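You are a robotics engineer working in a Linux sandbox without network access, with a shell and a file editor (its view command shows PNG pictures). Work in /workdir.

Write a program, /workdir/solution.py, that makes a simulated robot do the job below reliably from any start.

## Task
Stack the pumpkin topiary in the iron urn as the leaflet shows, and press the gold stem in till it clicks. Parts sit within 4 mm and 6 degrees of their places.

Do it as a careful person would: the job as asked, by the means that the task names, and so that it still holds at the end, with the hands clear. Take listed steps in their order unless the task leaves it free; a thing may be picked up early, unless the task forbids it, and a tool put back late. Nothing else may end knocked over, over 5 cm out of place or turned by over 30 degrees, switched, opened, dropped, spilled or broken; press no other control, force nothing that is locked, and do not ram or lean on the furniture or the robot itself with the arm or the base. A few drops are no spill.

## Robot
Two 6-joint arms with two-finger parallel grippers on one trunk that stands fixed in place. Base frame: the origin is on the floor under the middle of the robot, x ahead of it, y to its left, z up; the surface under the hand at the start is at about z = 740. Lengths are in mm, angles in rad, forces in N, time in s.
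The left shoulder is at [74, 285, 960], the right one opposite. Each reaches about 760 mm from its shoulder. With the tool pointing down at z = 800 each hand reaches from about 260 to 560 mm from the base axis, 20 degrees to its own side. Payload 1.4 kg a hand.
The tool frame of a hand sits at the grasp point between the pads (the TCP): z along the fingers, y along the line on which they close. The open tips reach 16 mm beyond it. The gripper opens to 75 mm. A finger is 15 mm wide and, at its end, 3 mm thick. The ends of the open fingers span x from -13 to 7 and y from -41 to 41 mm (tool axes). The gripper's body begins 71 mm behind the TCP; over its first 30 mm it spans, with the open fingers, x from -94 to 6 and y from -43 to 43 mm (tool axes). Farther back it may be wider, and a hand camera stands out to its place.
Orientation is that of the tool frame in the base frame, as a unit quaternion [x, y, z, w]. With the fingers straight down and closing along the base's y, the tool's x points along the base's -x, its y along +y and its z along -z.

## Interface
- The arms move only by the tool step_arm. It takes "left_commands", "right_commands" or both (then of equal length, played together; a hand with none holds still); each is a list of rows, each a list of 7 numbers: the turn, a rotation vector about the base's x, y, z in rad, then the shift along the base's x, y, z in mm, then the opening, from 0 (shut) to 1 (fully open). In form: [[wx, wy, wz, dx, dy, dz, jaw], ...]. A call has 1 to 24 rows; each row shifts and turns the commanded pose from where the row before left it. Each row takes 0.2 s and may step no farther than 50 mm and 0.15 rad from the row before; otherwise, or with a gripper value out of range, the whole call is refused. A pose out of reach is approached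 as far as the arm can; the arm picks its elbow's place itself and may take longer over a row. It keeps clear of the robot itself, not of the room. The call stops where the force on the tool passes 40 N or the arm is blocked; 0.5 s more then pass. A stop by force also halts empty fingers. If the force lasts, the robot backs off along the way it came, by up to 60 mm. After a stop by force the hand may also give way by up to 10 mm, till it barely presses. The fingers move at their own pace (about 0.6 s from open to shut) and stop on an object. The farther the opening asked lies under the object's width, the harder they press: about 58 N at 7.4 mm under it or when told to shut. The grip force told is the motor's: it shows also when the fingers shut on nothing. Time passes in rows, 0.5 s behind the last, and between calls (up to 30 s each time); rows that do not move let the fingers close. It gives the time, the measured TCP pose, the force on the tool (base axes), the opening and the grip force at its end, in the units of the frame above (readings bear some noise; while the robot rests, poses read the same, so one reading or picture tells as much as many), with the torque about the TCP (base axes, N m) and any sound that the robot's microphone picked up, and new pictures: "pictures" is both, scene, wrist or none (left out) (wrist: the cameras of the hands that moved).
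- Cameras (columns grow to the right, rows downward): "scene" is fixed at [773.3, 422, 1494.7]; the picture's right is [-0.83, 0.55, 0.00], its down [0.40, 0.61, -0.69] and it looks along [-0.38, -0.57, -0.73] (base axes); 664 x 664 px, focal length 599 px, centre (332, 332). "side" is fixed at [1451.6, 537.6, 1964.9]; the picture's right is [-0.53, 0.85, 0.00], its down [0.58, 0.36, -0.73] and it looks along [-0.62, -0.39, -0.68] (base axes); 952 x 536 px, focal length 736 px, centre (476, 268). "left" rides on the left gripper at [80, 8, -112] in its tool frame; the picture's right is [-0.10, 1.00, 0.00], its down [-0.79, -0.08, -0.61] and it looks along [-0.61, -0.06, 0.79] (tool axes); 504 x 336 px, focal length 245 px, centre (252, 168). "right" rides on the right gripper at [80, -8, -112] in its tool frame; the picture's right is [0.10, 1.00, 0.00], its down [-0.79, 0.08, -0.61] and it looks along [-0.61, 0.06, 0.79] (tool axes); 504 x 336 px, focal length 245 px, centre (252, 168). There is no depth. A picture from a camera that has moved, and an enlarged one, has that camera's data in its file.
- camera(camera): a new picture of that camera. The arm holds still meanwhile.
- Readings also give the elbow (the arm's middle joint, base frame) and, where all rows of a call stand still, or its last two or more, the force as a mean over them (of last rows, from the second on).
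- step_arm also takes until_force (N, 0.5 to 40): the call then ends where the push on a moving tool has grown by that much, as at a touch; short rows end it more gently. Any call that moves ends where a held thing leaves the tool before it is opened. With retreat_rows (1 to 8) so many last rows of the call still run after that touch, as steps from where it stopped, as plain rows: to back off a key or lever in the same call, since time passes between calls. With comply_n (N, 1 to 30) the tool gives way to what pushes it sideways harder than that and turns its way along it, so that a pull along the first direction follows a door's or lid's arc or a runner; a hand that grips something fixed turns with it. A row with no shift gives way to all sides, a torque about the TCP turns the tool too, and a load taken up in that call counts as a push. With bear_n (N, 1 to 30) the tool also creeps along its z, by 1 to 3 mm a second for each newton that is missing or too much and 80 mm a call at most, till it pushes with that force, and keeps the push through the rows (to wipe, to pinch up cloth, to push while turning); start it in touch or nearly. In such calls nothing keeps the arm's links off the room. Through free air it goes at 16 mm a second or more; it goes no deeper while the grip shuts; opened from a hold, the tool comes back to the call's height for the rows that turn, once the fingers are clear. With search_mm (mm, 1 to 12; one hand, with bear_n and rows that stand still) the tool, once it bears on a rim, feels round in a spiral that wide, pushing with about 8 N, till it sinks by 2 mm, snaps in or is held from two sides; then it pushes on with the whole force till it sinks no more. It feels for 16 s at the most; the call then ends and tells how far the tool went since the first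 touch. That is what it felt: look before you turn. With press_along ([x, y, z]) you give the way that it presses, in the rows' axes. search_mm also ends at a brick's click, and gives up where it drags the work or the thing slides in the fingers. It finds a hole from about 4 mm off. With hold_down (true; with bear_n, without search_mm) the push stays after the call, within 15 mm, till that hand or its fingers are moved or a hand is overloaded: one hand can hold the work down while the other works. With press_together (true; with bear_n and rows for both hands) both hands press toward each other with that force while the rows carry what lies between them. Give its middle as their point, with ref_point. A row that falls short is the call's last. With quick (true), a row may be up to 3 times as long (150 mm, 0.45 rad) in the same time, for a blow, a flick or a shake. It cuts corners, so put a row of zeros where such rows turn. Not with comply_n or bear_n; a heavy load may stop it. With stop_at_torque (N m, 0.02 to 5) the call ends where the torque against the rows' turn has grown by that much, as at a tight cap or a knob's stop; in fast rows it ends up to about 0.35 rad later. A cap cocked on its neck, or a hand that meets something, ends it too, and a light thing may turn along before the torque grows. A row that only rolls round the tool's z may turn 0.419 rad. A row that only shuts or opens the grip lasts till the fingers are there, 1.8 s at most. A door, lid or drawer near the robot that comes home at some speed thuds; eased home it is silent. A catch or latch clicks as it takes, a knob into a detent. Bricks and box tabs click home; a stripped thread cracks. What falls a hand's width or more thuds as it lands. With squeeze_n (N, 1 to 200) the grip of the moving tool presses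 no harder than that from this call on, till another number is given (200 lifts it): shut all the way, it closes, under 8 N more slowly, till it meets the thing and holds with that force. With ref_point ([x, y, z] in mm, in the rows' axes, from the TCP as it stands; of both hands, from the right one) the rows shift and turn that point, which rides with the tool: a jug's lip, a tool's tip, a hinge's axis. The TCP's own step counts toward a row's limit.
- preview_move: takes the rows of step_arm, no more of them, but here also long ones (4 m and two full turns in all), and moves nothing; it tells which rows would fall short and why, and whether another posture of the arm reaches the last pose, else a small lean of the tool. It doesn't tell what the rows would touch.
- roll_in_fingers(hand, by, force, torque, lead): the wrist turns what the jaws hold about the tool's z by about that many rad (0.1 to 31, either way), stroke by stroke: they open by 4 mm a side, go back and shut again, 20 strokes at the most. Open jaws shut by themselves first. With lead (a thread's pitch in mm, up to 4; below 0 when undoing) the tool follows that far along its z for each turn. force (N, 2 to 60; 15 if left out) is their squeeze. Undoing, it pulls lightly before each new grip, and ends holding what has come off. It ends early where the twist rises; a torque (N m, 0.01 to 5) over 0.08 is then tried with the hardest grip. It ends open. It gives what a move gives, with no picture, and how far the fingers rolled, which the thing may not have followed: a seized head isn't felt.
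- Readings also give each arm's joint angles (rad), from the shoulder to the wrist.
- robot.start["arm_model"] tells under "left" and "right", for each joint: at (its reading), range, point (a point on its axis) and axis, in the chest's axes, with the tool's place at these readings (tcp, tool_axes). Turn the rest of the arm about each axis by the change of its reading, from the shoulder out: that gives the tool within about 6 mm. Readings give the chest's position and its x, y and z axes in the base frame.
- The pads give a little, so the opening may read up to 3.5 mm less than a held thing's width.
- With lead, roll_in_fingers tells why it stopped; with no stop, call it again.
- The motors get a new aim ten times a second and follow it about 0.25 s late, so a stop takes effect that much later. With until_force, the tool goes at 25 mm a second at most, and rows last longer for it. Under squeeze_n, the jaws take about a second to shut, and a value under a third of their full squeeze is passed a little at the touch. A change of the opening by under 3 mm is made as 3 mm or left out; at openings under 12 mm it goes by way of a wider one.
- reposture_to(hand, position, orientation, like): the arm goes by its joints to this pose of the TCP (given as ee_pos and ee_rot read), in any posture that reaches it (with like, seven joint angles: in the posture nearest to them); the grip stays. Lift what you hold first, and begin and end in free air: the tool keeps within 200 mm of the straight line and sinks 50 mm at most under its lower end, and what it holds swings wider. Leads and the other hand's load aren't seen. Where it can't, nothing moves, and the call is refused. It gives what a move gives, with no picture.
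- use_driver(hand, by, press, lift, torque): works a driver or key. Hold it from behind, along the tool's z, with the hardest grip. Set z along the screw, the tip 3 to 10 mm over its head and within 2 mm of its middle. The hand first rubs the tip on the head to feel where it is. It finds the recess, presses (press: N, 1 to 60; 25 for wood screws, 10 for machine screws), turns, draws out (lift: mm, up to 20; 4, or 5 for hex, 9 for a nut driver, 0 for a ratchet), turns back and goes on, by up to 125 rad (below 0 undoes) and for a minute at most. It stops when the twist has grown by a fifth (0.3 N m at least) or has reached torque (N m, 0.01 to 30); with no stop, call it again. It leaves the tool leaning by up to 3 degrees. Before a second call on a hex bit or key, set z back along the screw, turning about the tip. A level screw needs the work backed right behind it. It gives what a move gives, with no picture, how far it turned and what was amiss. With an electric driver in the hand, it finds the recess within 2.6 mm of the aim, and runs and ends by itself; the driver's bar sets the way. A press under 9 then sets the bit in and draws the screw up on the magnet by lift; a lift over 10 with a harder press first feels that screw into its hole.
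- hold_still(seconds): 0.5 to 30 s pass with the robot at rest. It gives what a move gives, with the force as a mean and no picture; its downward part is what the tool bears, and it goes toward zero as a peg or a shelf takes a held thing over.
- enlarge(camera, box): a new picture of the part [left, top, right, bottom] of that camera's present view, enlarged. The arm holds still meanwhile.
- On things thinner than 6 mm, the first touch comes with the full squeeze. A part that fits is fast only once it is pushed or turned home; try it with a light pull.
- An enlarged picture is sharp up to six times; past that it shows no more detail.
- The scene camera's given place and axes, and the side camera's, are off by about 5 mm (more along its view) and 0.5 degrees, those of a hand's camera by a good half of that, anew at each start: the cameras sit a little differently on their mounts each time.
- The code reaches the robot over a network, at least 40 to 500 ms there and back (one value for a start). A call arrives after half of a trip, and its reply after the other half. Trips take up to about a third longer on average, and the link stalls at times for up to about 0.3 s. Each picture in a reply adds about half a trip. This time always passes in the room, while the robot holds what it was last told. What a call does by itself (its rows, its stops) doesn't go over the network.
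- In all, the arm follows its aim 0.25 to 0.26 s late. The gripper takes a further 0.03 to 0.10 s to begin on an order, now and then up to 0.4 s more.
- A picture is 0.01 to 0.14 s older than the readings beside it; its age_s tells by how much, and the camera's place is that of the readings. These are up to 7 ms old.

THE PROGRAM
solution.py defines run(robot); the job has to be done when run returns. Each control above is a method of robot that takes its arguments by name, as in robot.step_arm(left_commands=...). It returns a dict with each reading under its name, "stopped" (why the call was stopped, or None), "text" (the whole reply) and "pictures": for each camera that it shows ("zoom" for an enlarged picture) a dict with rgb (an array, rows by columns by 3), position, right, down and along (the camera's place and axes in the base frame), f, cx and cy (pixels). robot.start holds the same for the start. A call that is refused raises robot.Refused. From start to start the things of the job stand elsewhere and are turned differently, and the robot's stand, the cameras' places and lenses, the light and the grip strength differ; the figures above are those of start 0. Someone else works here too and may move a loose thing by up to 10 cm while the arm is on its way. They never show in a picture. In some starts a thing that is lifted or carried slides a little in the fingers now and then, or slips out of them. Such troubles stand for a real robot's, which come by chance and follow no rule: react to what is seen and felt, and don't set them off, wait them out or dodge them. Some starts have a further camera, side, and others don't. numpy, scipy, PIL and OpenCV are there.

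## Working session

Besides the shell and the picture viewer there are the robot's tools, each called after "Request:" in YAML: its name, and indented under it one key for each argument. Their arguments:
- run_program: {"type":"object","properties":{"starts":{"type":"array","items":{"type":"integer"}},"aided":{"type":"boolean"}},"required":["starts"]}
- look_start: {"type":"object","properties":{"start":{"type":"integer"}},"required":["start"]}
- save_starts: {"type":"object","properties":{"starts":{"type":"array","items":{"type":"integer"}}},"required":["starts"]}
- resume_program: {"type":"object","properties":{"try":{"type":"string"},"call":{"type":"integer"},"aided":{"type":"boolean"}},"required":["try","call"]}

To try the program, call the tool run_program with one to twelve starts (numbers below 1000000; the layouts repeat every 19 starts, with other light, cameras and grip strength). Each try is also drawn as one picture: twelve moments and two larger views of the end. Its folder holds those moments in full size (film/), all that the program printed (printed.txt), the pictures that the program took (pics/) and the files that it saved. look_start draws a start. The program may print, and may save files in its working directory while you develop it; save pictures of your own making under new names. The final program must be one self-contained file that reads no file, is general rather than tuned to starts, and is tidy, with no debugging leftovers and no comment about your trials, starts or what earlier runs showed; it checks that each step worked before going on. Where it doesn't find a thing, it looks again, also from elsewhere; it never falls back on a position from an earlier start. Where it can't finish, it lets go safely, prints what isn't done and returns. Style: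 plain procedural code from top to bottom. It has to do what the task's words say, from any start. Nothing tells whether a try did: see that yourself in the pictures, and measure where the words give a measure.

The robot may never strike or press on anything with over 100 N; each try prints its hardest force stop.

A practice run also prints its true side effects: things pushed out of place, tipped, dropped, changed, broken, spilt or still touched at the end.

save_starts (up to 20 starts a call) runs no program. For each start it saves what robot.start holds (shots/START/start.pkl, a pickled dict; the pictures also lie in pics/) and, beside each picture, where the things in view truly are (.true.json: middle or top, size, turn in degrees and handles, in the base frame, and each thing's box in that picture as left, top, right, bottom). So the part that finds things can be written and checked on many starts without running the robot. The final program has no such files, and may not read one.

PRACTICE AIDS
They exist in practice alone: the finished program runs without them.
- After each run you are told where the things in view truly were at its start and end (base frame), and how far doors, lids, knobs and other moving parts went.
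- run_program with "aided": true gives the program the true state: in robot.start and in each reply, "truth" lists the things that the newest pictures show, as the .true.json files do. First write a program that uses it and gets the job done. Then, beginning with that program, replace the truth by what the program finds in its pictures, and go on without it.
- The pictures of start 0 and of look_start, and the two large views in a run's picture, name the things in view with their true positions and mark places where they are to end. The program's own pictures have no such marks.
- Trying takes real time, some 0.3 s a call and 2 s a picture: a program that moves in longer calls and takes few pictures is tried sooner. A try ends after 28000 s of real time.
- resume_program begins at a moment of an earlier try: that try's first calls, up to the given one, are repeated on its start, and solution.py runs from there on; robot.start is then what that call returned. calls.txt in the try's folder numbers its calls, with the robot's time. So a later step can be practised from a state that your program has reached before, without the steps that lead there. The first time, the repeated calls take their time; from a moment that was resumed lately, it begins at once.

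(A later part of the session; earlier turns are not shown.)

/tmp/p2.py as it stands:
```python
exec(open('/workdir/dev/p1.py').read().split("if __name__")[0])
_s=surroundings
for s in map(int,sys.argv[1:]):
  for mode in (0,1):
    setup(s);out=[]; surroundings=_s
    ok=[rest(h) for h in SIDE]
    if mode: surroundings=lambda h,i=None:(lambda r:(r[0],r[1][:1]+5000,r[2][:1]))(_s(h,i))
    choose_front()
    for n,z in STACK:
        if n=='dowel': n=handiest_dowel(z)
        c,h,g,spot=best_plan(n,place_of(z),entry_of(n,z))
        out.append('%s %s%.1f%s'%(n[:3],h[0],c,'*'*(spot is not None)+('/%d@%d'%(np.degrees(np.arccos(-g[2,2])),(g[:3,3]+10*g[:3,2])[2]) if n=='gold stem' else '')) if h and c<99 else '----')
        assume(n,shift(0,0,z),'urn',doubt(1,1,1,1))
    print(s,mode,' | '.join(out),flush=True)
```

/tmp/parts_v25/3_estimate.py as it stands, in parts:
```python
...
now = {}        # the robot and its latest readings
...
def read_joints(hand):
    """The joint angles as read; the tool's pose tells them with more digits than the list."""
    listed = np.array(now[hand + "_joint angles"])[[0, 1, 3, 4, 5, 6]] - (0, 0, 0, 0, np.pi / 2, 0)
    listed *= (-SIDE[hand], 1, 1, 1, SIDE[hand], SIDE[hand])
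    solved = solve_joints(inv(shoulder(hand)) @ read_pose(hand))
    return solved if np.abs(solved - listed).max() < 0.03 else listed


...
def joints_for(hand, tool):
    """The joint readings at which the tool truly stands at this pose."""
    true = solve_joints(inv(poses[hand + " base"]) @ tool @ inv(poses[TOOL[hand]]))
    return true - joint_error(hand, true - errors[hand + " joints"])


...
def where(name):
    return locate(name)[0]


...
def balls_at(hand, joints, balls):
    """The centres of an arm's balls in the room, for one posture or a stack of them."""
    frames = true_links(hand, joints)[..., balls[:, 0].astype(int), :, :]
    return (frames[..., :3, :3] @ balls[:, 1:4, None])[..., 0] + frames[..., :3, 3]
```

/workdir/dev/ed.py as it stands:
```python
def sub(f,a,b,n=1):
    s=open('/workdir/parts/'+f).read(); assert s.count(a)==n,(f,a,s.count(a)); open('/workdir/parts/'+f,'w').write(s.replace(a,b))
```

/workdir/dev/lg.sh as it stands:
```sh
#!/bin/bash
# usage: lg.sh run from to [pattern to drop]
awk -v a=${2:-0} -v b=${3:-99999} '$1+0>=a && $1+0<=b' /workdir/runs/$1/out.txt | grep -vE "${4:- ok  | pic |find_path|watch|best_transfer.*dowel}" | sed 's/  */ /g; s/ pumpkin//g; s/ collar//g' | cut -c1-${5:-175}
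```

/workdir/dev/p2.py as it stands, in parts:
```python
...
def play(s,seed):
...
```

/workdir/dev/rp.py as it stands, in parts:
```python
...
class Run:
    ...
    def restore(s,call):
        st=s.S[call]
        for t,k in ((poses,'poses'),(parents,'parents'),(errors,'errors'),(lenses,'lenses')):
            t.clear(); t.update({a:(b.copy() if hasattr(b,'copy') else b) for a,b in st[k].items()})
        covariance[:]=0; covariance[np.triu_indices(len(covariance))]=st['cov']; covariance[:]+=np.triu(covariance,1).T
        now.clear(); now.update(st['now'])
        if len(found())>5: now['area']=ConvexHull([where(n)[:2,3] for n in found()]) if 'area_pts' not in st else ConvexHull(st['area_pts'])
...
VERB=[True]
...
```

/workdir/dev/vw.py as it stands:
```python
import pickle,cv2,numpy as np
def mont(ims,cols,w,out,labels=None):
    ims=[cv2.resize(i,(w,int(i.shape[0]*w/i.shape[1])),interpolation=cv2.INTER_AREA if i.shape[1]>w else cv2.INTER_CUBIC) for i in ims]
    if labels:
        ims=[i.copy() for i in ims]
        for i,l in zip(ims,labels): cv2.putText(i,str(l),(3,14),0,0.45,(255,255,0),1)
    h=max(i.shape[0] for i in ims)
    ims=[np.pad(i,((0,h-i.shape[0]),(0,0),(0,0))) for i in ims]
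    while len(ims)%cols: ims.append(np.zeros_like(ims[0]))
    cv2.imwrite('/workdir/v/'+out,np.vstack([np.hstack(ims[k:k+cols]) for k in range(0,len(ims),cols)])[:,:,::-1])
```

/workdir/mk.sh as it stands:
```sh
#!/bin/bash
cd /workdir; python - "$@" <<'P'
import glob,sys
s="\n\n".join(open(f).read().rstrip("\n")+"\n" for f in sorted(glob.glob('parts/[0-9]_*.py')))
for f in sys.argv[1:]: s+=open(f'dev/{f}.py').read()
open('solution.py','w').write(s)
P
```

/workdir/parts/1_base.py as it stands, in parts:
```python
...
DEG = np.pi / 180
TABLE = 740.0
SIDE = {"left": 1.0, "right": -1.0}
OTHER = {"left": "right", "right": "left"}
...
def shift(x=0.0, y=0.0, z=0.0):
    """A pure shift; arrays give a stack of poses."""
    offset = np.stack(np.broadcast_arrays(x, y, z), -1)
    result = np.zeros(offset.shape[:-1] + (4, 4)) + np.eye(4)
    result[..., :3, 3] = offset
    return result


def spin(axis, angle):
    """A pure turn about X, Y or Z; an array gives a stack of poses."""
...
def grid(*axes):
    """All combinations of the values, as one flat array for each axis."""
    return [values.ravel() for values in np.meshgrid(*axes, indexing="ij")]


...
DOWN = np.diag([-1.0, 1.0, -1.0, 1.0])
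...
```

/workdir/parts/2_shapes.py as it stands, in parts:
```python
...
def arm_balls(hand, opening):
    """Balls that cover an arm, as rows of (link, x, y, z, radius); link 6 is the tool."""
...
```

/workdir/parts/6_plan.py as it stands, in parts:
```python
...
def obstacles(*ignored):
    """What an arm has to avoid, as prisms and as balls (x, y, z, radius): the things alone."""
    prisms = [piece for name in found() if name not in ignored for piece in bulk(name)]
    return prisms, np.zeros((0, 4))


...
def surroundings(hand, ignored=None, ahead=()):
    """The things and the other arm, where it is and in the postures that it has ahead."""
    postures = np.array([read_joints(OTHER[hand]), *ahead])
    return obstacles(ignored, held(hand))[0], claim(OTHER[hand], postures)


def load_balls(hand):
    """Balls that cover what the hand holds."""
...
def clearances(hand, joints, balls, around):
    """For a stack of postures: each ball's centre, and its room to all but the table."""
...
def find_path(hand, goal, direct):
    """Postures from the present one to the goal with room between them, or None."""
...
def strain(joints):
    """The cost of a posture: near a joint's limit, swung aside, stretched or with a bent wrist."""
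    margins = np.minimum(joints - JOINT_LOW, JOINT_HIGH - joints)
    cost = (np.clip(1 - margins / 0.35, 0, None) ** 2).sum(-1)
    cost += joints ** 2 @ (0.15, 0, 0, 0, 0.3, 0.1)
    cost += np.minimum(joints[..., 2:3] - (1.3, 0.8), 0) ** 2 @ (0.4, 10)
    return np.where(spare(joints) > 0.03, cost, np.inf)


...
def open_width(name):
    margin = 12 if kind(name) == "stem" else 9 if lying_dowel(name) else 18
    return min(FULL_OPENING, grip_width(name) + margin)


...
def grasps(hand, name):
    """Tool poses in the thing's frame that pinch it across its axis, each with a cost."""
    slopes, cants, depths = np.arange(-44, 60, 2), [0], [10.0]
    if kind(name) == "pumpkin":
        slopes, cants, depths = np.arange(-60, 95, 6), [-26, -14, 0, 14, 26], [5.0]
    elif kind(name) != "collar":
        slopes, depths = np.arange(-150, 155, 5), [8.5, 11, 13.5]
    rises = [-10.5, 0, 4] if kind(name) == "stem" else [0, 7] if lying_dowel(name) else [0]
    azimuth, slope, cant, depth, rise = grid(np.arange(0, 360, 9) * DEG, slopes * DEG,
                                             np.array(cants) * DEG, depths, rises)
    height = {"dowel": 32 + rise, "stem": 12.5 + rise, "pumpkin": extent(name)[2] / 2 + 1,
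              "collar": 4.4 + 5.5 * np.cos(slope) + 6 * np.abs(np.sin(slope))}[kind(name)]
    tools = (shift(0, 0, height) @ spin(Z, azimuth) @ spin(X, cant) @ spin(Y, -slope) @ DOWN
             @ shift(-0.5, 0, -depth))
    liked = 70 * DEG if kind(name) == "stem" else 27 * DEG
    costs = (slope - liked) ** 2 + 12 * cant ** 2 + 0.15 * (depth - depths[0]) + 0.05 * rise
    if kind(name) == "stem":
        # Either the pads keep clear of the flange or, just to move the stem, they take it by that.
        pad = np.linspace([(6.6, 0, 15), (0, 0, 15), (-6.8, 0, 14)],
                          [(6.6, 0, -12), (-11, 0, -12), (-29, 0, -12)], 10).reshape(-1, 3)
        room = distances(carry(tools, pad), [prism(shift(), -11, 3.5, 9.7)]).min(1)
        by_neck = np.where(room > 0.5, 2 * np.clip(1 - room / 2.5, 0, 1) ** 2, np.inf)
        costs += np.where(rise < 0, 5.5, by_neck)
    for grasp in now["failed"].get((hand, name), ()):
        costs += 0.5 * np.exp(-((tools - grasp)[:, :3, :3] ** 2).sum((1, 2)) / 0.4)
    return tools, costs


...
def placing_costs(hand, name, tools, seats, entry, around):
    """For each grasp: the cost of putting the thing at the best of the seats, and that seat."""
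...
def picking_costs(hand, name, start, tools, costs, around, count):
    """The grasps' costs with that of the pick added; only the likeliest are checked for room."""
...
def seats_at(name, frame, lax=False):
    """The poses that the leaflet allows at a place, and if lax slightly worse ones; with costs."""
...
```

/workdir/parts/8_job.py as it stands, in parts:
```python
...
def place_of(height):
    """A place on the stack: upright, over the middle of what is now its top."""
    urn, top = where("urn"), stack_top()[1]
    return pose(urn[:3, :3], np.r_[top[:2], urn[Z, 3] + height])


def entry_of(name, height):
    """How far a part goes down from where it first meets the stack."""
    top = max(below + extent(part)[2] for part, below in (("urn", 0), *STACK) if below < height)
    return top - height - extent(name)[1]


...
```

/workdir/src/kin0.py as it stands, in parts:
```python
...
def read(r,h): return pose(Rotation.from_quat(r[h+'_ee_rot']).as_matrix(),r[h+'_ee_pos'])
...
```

```bash
cd /workdir && cat > /tmp/t.py <<'E'
exec(open('/workdir/dev/rp.py').read()); VERB[0]=None
R=Run('034_start193')
c=max(int(l.split()[2]) for l in open('/workdir/runs/034_start193/out.txt') if l.split()[1:2]==['pic'] and float(l.split()[0])<497)
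R.restore(c); name='green pumpkin'; height=238; entry=entry_of(name,height); seats=seats_at(name,place_of(height)); around=obstacles(name)
for hand in SIDE:
    tools,costs=grasps(hand,name)
    sl=np.round(np.degrees(np.arcsin(np.clip(tools[:,Z,X],-1,1)))).astype(int); ca=np.round(np.degrees(np.arcsin(tools[:,Z,Y])))
    az,sl,ca,_,_=grid(np.arange(0,360,9),np.arange(-60,95,6),[-26,-14,0,14,26],[5],[0])
    pk=picking_costs(hand,name,where(name),tools,costs,around,6000)
    for s in (42,48,54,60,66,72):
        for k in (0,14):
            m=(sl==s)&(abs(ca)==k)
            pl,seat=placing_costs(hand,name,tools[m],seats,entry,around)
            tot=pk[m]+pl; i=tot.argmin(); j=pl.argmin()
            print(hand,s,k,'pick %.2f place %.2f total %.2f'%(pk[m].min(),pl.min(),tot.min()),'elbow',joints_for(hand,shift(0,0,entry+14)@seat[i]@tools[m][i])[2].round(2),joints_for(hand,shift(0,0,entry+14)@seat[j]@tools[m][j])[2].round(2))
E
python /tmp/t.py
```

```text
left 42 0 pick 0.42 place inf total inf elbow nan nan
left 42 14 pick 1.02 place inf total inf elbow nan nan
left 48 0 pick 0.50 place inf total inf elbow nan nan
left 48 14 pick 1.13 place inf total inf elbow nan nan
left 54 0 pick 0.96 place 0.47 total 1.42 elbow 0.57 0.57
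left 54 14 pick 1.64 place 0.17 total 1.83 elbow 0.7 0.71
left 60 0 pick inf place 0.07 total inf elbow 0.91 0.94
left 60 14 pick inf place 0.06 total inf elbow 0.95 1.0
left 66 0 pick inf place 0.04 total inf elbow 1.14 1.17
left 66 14 pick inf place 0.04 total inf elbow 1.1 1.2
left 72 0 pick inf place 0.03 total inf elbow 1.32 1.34
left 72 14 pick inf place 0.04 total inf elbow 1.28 1.37
right 42 0 pick 0.12 place inf total inf elbow nan nan
right 42 14 pick 0.84 place inf total inf elbow nan nan
right 48 0 pick 0.25 place inf total inf elbow nan nan
right 48 14 pick 0.94 place inf total inf elbow nan nan
right 54 0 pick 0.68 place inf total inf elbow nan nan
right 54 14 pick 1.28 place 0.58 total 2.01 elbow 0.54 0.54
right 60 0 pick inf place 0.09 total inf elbow 0.83 0.83
right 60 14 pick inf place 0.08 total inf elbow 0.89 0.88
right 66 0 pick inf place 0.04 total inf elbow 1.08 1.08
right 66 14 pick inf place 0.04 total inf elbow 1.12 1.12
right 72 0 pick inf place 0.04 total inf elbow 1.27 1.27
right 72 14 pick inf place 0.04 total inf elbow 1.3 1.3
```

```bash
cd /workdir && cat > /tmp/t.py <<'E'
exec(open('/workdir/dev/rp.py').read()); VERB[0]=None
R=Run('034_start193')
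c=max(int(l.split()[2]) for l in open('/workdir/runs/034_start193/out.txt') if l.split()[1:2]==['pic'] and float(l.split()[0])<497)
R.restore(c); name='green pumpkin'; height=238; entry=entry_of(name,height); seats=seats_at(name,place_of(height)); around=obstacles(name)
for hand in SIDE:
  for rise in (0,2,4):
    for s in (54,55.5,57,58.5,60):
        tools=shift(0,0,21+rise)@spin(Z,np.arange(0,360,9)*DEG)@spin(Y,-s*DEG)@DOWN@shift(-.5,0,-5)
        pk=picking_costs(hand,name,where(name),tools,np.zeros(40)+((s-27)*DEG)**2,around,6000)
        pl,seat=placing_costs(hand,name,tools,seats,entry,around)
        tot=pk+pl; i=tot.argmin()
        balls=arm_balls(hand,open_width(name)); cen=balls_at(hand,joints_for(hand,where(name)@tools[i])[None],balls)[0]; low=cen[:,2]-balls[:,4]-TABLE
        print(hand,rise,s,'pick %.2f place %.2f total %.2f'%(pk.min(),pl.min(),tot.min()),'elbow',joints_for(hand,shift(0,0,entry+14)@seat[i]@tools[i])[2].round(2), 'low %.1f'%low.min(), balls[np.nanargmin(low)] if np.isfinite(low).any() else '')
E
python /tmp/t.py
```

```text
left 0 54 pick 0.66 place 0.47 total 1.14 elbow 0.57 low 9.9 [   6.   88.    9. -122.   15.]
left 0 55.5 pick 0.91 place 0.19 total 1.11 elbow 0.69 low 5.8 [   6.   88.    9. -122.   15.]
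left 0 57 pick 1.21 place 0.10 total 1.33 elbow 0.79 low 1.8 [   6.   88.    9. -122.   15.]
left 0 58.5 pick inf place 0.08 total inf elbow 0.83 low -2.2 [   6.   88.    9. -122.   15.]
left 0 60 pick inf place 0.07 total inf elbow 0.91 low -6.3 [   6.   88.    9. -122.   15.]
left 2 54 pick 0.57 place 0.55 total 1.13 elbow 0.55 low 11.9 [   6.   88.    9. -122.   15.]
left 2 55.5 pick 0.79 place 0.22 total 1.02 elbow 0.68 low 7.8 [   6.   88.    9. -122.   15.]
left 2 57 pick 1.07 place 0.11 total 1.19 elbow 0.77 low 3.8 [   6.   88.    9. -122.   15.]
left 2 58.5 pick inf place 0.08 total inf elbow 0.82 low -0.2 [   6.   88.    9. -122.   15.]
left 2 60 pick inf place 0.07 total inf elbow 0.89 low -4.3 [   6.   88.    9. -122.   15.]
left 4 54 pick 0.50 place 0.64 total 1.15 elbow 0.52 low 13.9 [   6.   88.    9. -122.   15.]
left 4 55.5 pick 0.69 place 0.25 total 0.95 elbow 0.66 low 9.8 [   6.   88.    9. -122.   15.]
left 4 57 pick 0.94 place 0.12 total 1.07 elbow 0.76 low 5.8 [   6.   88.    9. -122.   15.]
left 4 58.5 pick 1.24 place 0.09 total 1.34 elbow 0.84 low 1.7 [   6.   88.    9. -122.   15.]
left 4 60 pick inf place 0.07 total inf elbow 0.88 low -2.3 [   6.   88.    9. -122.   15.]
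right 0 54 pick 0.68 place inf total inf elbow nan low 10.6 [   6.   88.   -9. -122.   15.]
right 0 55.5 pick 0.93 place 0.75 total 1.67 elbow 0.5 low 6.5 [   6.   88.   -9. -122.   15.]
right 0 57 pick 1.22 place 0.29 total 1.51 elbow 0.64 low 2.5 [   6.   88.   -9. -122.   15.]
right 0 58.5 pick inf place 0.13 total inf elbow 0.74 low -1.5 [   6.   88.   -9. -122.   15.]
right 0 60 pick inf place 0.09 total inf elbow 0.83 low -5.6 [   6.   88.   -9. -122.   15.]
right 2 54 pick 0.60 place inf total inf elbow nan low 12.6 [   6.   88.   -9. -122.   15.]
right 2 55.5 pick 0.81 place 0.89 total 1.70 elbow 0.47 low 8.5 [   6.   88.   -9. -122.   15.]
right 2 57 pick 1.08 place 0.33 total 1.42 elbow 0.62 low 4.5 [   6.   88.   -9. -122.   15.]
right 2 58.5 pick inf place 0.15 total inf elbow 0.73 low 0.5 [   6.   88.   -9. -122.   15.]
right 2 60 pick inf place 0.10 total inf elbow 0.81 low -3.6 [   6.   88.   -9. -122.   15.]
right 4 54 pick 0.52 place inf total inf elbow nan low 14.6 [   6.   88.   -9. -122.   15.]
right 4 55.5 pick 0.71 place inf total inf elbow nan low 10.5 [   6.   88.   -9. -122.   15.]
right 4 57 pick 0.96 place 0.38 total 1.34 elbow 0.6 low 6.5 [   6.   88.   -9. -122.   15.]
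right 4 58.5 pick 1.26 place 0.16 total 1.42 elbow 0.71 low 2.4 [   6.   88.   -9. -122.   15.]
right 4 60 pick inf place 0.10 total inf elbow 0.8 low -1.6 [   6.   88.   -9. -122.   15.]
```

```bash
cd /workdir && dev/lg.sh 034_start201 700 740 " ok  |find_path|watch| step" 170 | head -30; dev/lg.sh 033_start102 815 846 " ok  |find_path|watch| step" 170 | head -20
```

```text
 700.7 - set_jaw left 25.00 = None tcp [ 273.8 355. 1046.1] F [-0.3, 0.0, 0.1] open 24.6 
 708.5 - travel left [-0.63 0.92 1.4 1.01 0.44 -1.23] = True tcp [449.3 153.3 799.5] F [-0.4, 0.9, 0.3] open 24.6 
 708.5 pic 464 left [181, 93, 326, 189]
 710.6 - reach left P[449.4 154.3 796.6]/147/80 4 = True miss [ 0. -0.5 4.9 -0.7 -0.9 0.3] 
 714.1 - reach left P[449.4 154.3 776.6]/147/80 2 = True miss [ 0.2 -0. 1.5 -0.1 -0. -0.1] 
 714.1 pic 469 left [167, 91, 332, 200]
 720.6 - reach left P[449. 154.1 756.5]/145/82 = False miss [-2.2 0.8 -4.3 -0.8 0.7 0.2] 
 723.4 - reach left P[449. 154.1 796.5]/145/82 3 = True miss [ 2.1 -0.7 2.4 0.1 -0.8 -0. ] 
 723.4 < pick = False 
 731.8 - travel left [ 0.83 -0.42 1.9 1.31 -1.03 -1.69] = True tcp [ 301.3 388.9 1103.8] F [0.0, -1.1, -1.3] open 24.6 
 731.8 - best_transfer gold stem (arr(2, 4, 4), [0. 0.]) 10.90 = (1.07, left, P[ 9.6 4.9 14.9]/100/27, None) 
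 731.8 > pick left gold stem P[ 9.6 4.9 14.9]/100/27
 731.8 - set_jaw left 25.00 = None tcp [ 301.3 388.9 1103.8] F [0.0, -1.1, -1.3] open 24.6 
 815.4 - travel left [ 0.06 -1.01 2.72 0.15 -0.69 -0.92] = True tcp [ 315.4 241. 1039.4] F [0.1, -0.3, 0.6] open 64.4 
 815.4 - misfit green 238 = 0.65 P[ 1.1 -2.1 236.9]/0/-108 e[-2.5 5.6 -0.8] t0/0 
 815.4 < add_part = True [3.6s]
 815.4 > add_part gold stem 278
 815.4 - best_transfer gold stem (arr(2, 4, 4), [0. 0.]) 10.90 = (1.70, right, P[ 6.1 11.9 14.2]/95/63, None) 
 815.4 > pick right gold stem P[ 6.1 11.9 14.2]/95/63
 817.2 - set_jaw right 25.00 = None tcp [ 369.3 -153.1 1071.7] F [0.2, -0.6, -0.8] open 24.7 
 824.8 - travel right [ 0.25 1.23 0.73 1.08 0.32 -1.47] = True tcp [558.2 -77.6 802.4] F [-2.7, -1.3, 0.1] open 24.7 
 824.8 pic 521 right [169, 87, 313, 183]
 824.8 - reach right P[558.8 -73.8 798.4]/158/106 4 = False miss [ 0.6 3.9 -3.8 -0.2 5.3 1. ] 
 824.8 < pick = False 
 834.1 - travel right [ 0.59 -0.97 2.62 0.19 0.16 0.6 ] = True tcp [ 276. -142.6 1045.7] F [0.8, 0.5, 1.2] open 24.7 
 834.1 - best_transfer gold stem (arr(2, 4, 4), [0. 0.]) 10.90 = (2.43, right, P[ 4.1 12.6 15.3]/100/72, None) 
 834.1 > pick right gold stem P[ 4.1 12.6 15.3]/100/72
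 834.1 - set_jaw right 25.00 = None tcp [ 276. -142.6 1045.7] F [0.8, 0.5, 1.2] open 24.7 
 843.3 - travel right [ 0.23 1.16 0.93 0.89 0.44 -1.48] = True tcp [556.8 -73.8 800.1] F [0.5, -0.2, 0.5] open 24.7 
 843.3 pic 526 right [165, 96, 310, 192]
 845.2 - reach right P[557.7 -76.3 797.8]/151/108 4 = True miss [ 1. -0.1 -0.8 -0.2 0.1 0.1] 
```

```bash
cd /workdir && python - <<'E'
exec(open('dev/ed.py').read())
sub('6_plan.py','''        slopes, cants, depths = np.arange(-60, 95, 6), [-26, -14, 0, 14, 26], [5.0]
''','''        slopes, cants, depths = np.r_[-60:95:6, 51, 55.5, 57], [-26, -14, 0, 14, 26], [5.0]
''')
sub('6_plan.py','@ (0.4, 10)','@ (0.4, 25)')
E
cat dev/p2.py | head -30; cat dev/sk.py | head -30
```

```text
"""Monte-Carlo planning test: p2.py seed0 n layout..."""
exec(open('/workdir/dev/p1.py').read().split("if __name__")[0])
def play(s,seed):
    rng=np.random.default_rng(seed*100+s)
    setup(s);out=[];t0=time.time();PATHS.clear()
    ds=sorted(DOWELS,key=lambda d:norm(where(d)[:2,3]-where('dowel holder')[:2,3]))
    for name,hole in HOLES.items(): stand_in_holder(name,hole)
    if seed:
        for h in SIDE:
            errors[h+' joints'][:]=rng.normal(0,np.array([1.0,1.2,1.2,2.2,2,3.5])*DEG); errors[h+' sag'][:]=rng.normal(0,np.array([0,.5,.5,1,1,0])*DEG)
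            poses[h+' base']=nudged(poses[h+' base'],rng.normal(0,doubt(6,6,.7,.4)))
        if rng.random()<.5: poses['dowel holder']=poses['dowel holder']@spin(Z,np.pi)
        n='gold stem';poses[n]=nudged(poses[n]@spin(Z,rng.normal(0,5*DEG)),rng.normal(0,doubt(2,.3,1.5,3)))
    ok=[rest(h) for h in SIDE]
    choose_front()
    for n,z in STACK:
        o=n[:3]
        for k in range(4):
            c,h,g,spot=best_plan(n,place_of(z),entry_of(n,z))
            o+=' %s%.1f'%(h[0],c) if h and c<99 else ' ----'
            if not c<99: break
            a=move_arm(h,pick_stations(n,where(n)@g)[2]);T=where(n)@g
            d=draw_for(n)
            if d: poses['dowel holder'][0,3]+=d;o+=' draw%.0f'%d
            setq(h,joints_for(h,pick_stations(n,where(n)@g)[2]))
            assume(n,inv(g),TOOL[h],doubt(1,1,1,1))
            e=entry_of(n,z) if spot is None else 16
            seat=spot if spot is not None else placing_costs(h,n,g[None],seats_at(n,place_of(z),True),e,obstacles(n))[1][0]
            b=move_arm(h,shift(0,0,e+14)@seat@g);assume(n,seat,None,doubt(1,1,1,1));setq(h,joints_for(h,way_out(seat@g,hover_height(n))))
            if spot is None: hand_over(n,'urn')
exec(open('/workdir/dev/lib.py').read())
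out=[]
_a=accept
def accept(p,n,f):
    if n=='dowel holder': out.append(round(f['support'],2))
    _a(p,n,f)
for s in STARTS:
    begin(Fake(load_start(s)));pic=snapshot('scene')
    miss=[n for n in ON_TABLE if not seek(pic,n)]
    bad=[]
    for t in shot_truth(s):
        n=tname(t)
        if n in poses and n!='leaflet':
            e=norm(where(n)[:2,3]-t['centre'][:2])
            if e>25: bad.append((n,round(e)))
    if bad or 'dowel holder' in miss: print(s,miss,bad)
print(np.array(out))
```

```bash
cd /workdir && sed -n 30,60p dev/p2.py; sed -i 's/^    choose_front()/    plan_either_way(*STACK[-1], "urn", spin(Z, 90 * DEG))/' dev/p2.py; export OMP_NUM_THREADS=1 OPENBLAS_NUM_THREADS=1; (timeout 550 python dev/p2.py 1 1 0 1 2 3 4 5 6 7 8 9 > /tmp/pa.txt 2>&1 &  timeout 550 python dev/p2.py 1 1 10 11 12 13 14 15 16 17 18 > /tmp/pb.txt 2>&1; wait); cat /tmp/pa.txt /tmp/pb.txt | cut -c1-220
```

```text
            if spot is None: hand_over(n,'urn')
            c=rest(h);o+='' if a and b and c else ' PATH%d%d%d'%(a,b,c)
            if spot is None: break
        assume(n,shift(0,0,z),'urn',doubt(1,1,1,1));out.append(o)
    print(s,seed,'%.0fs'%(time.time()-t0),'|'.join(out),flush=True)
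def travel(h,q):
    p=find_path(h,q,True) or find_path(h,q,False) or find_path(h,q,False)
    if p: setq(h,q)
    return bool(p)
if __name__=='__main__':
    for seed in range(int(sys.argv[1]),int(sys.argv[1])+int(sys.argv[2])):
        for s in map(int,sys.argv[3:]): play(s,seed)
0 1 11s mid r0.6 draw30|red r0.2|ora r0.1|sec r0.9|yel r0.2|whi r0.4|thi r0.7|bro r0.1|gre r0.6|gol r1.1
1 1 25s mid r0.1|red l0.2|ora r0.1|sec r0.2|yel l0.1|whi l1.0|thi r0.2|bro l0.0|gre l0.2|gol r3.3 r1.0
2 1 19s mid r0.1|red l0.1|ora r0.1|sec l0.2|yel l0.1|whi r0.1|thi r0.2|bro l0.0|gre r0.2|gol r1.2
3 1 26s mid r0.2|red r0.3|ora r0.3|sec r0.3|yel l0.7|whi r0.3|thi r0.6|bro l1.9 r1.1|gre r1.1|gol r2.8 r1.0
4 1 34s mid l0.2|red l0.1|ora r0.2|sec l0.2|yel l0.1|whi l0.1|thi l0.2|bro l0.1|gre l0.3|gol l3.7 r1.0
5 1 33s mid r0.2|red l0.1|ora r0.2|sec r0.2|yel l0.1|whi l0.2|thi l0.2|bro l0.1|gre l0.1|gol l2.2 l0.7
6 1 33s mid r0.1|red l0.1|ora r0.1|sec r0.2|yel l0.1|whi r0.2|thi r0.2|bro l0.1|gre r0.2|gol r6.6 l0.8
7 1 20s mid r0.1|red l0.1|ora r0.1|sec l0.2|yel l0.1|whi l0.1|thi r0.2|bro l0.1|gre l0.2|gol r1.3
8 1 26s mid r0.2|red l0.1|ora r0.2|sec r0.2|yel l0.1|whi l0.1|thi r0.2|bro l0.1|gre l0.2|gol r2.0
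9 1 15s mid r0.2|red l0.2|ora r0.1|sec l0.8|yel l0.1|whi l0.1|thi r0.2|bro l0.2|gre l0.1|gol l2.0
10 1 25s mid r0.2|red l0.2|ora r0.1|sec r0.3|yel l0.2|whi r0.2|thi r0.5|bro l0.4|gre r0.3|gol r3.3 l0.7
11 1 25s mid l0.2|red l0.1|ora r1.7|sec l0.2|yel l0.0|whi l0.2|thi l0.1|bro l0.0|gre l0.3|gol r3.3 l1.1
12 1 33s mid l0.2|red l0.2|ora l0.2|sec l0.2|yel l0.1|whi l0.1|thi l0.3|bro l0.1|gre l0.2|gol r2.7 l0.6
13 1 21s mid r0.2|red l0.2|ora r0.1|sec l0.2|yel l0.1|whi l0.2|thi l0.3|bro l0.1|gre l0.1|gol l1.0
14 1 39s mid r0.1|red l0.1|ora r1.9 l0.1|sec r0.1|yel l1.2|whi r0.1|thi r0.1|bro l0.1|gre l0.1|gol r3.6 l1.3
15 1 23s mid l0.3|red l0.2|ora r2.2|sec l0.4|yel l0.2|whi l0.3|thi l0.4|bro l0.8|gre l0.7|gol r3.2
16 1 10s mid r0.1|red l0.1|ora r0.2|sec r0.1|yel l0.1|whi l0.1|thi r0.1|bro l0.1|gre l0.2|gol r0.9
17 1 20s mid l0.3|red l0.1|ora r0.1|sec l0.3|yel l0.1|whi l0.3|thi l0.4|bro l0.2|gre l0.3|gol l1.8
18 1 45s mid l0.2|red l0.0|ora r0.3|sec l0.1|yel l0.1|whi r0.7|thi l0.2|bro l0.5|gre l0.1|gol l2.7 PATH001
```

```bash
cd /workdir && export OMP_NUM_THREADS=1 OPENBLAS_NUM_THREADS=1; (timeout 570 python dev/p2.py 2 6 18 15 3 > /tmp/pa.txt 2>&1 &  timeout 570 python dev/p2.py 2 4 6 14 4 11 > /tmp/pb.txt 2>&1; wait); cat /tmp/pa.txt /tmp/pb.txt | sed -E 's/(mid|red|ora|sec|yel|whi|thi|bro|gre) [lr][01]\.[0-9]\|//g' | cut -c1-220 | sort -n
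```

```text
3 2 19s bro l4.0|gre r2.4|gol r3.7 r1.2
3 3 19s gol r3.2
3 4 21s gol r2.6
3 5 25s bro l2.2 r1.3|gol r2.7 r0.8
3 6 18s gol r2.8
3 7 18s bro l2.3|gol r2.7 r0.9
4 2 30s gol l4.9 l0.9
4 3 30s gol l3.7 l1.0
4 4 30s gol l6.3 l1.0
4 5 31s gol l3.3 l0.8
6 2 31s gol r7.5 l0.7
6 3 30s gol r5.4 l0.6
6 4 43s gol r8.0 l1.0
6 5 29s gol r7.2 l0.6
11 2 24s ora r2.2|gol r3.9 l0.9
11 3 25s gol r3.1 l1.0
11 4 23s gol r3.9 l1.3
11 5 36s ora r0.9 l0.0|gol r3.1 l1.0
14 2 43s ora r2.5 l0.1|gol r3.9 l1.3
14 3 68s ora r1.9 l0.1|gol r3.6 l1.3
14 4 42s ora r2.2 l0.1|gol r3.4 l1.3
14 5 39s ora r2.5 l0.1|gol r3.2 l1.0
15 2 25s ora r2.2|gol r2.7 r0.9
15 3 34s ora r1.0 l0.1|gol r3.2 l0.9
15 4 26s ora r2.1|gol l2.8 l0.8
15 5 26s ora r2.4|gol l2.9 l0.9
15 6 34s ora r1.0 l0.2|gol r2.9 r1.0
15 7 24s ora r2.2|gol r2.9 r1.0
18 2 23s gol l3.3
18 3 26s gol l3.0
18 4 24s gol l4.2 l0.8
18 5 27s gol l3.4
18 6 26s gol l4.5 l0.8
18 7 21s gol l3.7
```

```bash
cd /workdir && cat > /tmp/t.py <<'E'
src=open('/workdir/dev/p2.py').read().split("if __name__=='__main__':\n    for seed")[0]
exec(src)
_tr=travel
def travel(h,q):
    r=_tr(h,q)
    if not r:
        balls=np.r_[arm_balls(h,now[h+'_opening']),load_balls(h)]
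        c,room=clearances(h,np.array([read_joints(h),q]),balls,surroundings(h))
        print('FAIL',h,read_joints(h),q,'room',room.min(1),balls[room.argmin(1)], 'other',read_joints(OTHER[h]),'tcp',c[:,0],'open',now[h+'_opening'],[bool(find_path(h,q,False)) for _ in range(4)])
    return r
play(18,1)
E
OMP_NUM_THREADS=1 python /tmp/t.py 2>&1 | tail -12 | cut -c1-400
```

```text
FAIL left [ 0.63 -0.51  2.05  1.13 -1.1  -1.58] [ 0.08  0.62  1.98  0.65 -0.6   1.3 ] room [ 98.75 -12.21] [[  1.     0.     0.    66.    45.  ]
 [  6.    -6.   -51.55 -56.    16.  ]] other [ 0.36 -1.14  2.66  0.39  0.39  0.76] tcp [[ 363.26  351.41 1099.87]
 [ 359.55  202.36  779.92]] open 75.1 [False, False, False, False]
FAIL left [ 0.08  0.62  1.98  0.65 -0.6   1.3 ] [-0.1  -0.16  2.06  0.14 -0.51 -0.21] room [-12.21   8.99] [[  6.    -6.   -51.55 -56.    16.  ]
 [  6.    17.79   0.    19.79  10.  ]] other [ 0.36 -1.14  2.66  0.39  0.39  0.76] tcp [[ 359.55  202.36  779.92]
 [ 507.53  214.29 1059.15]] open 75.1 [False, False, False, False]
18 1 70s mid l0.2|red l0.0|ora r0.3|sec l0.1|yel l0.1|whi r0.7|thi l0.2|bro l0.5|gre l0.1|gol l2.7 PATH001
```

```bash
cd /workdir && ./mk.sh hooks
```

```text
(no output)
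```

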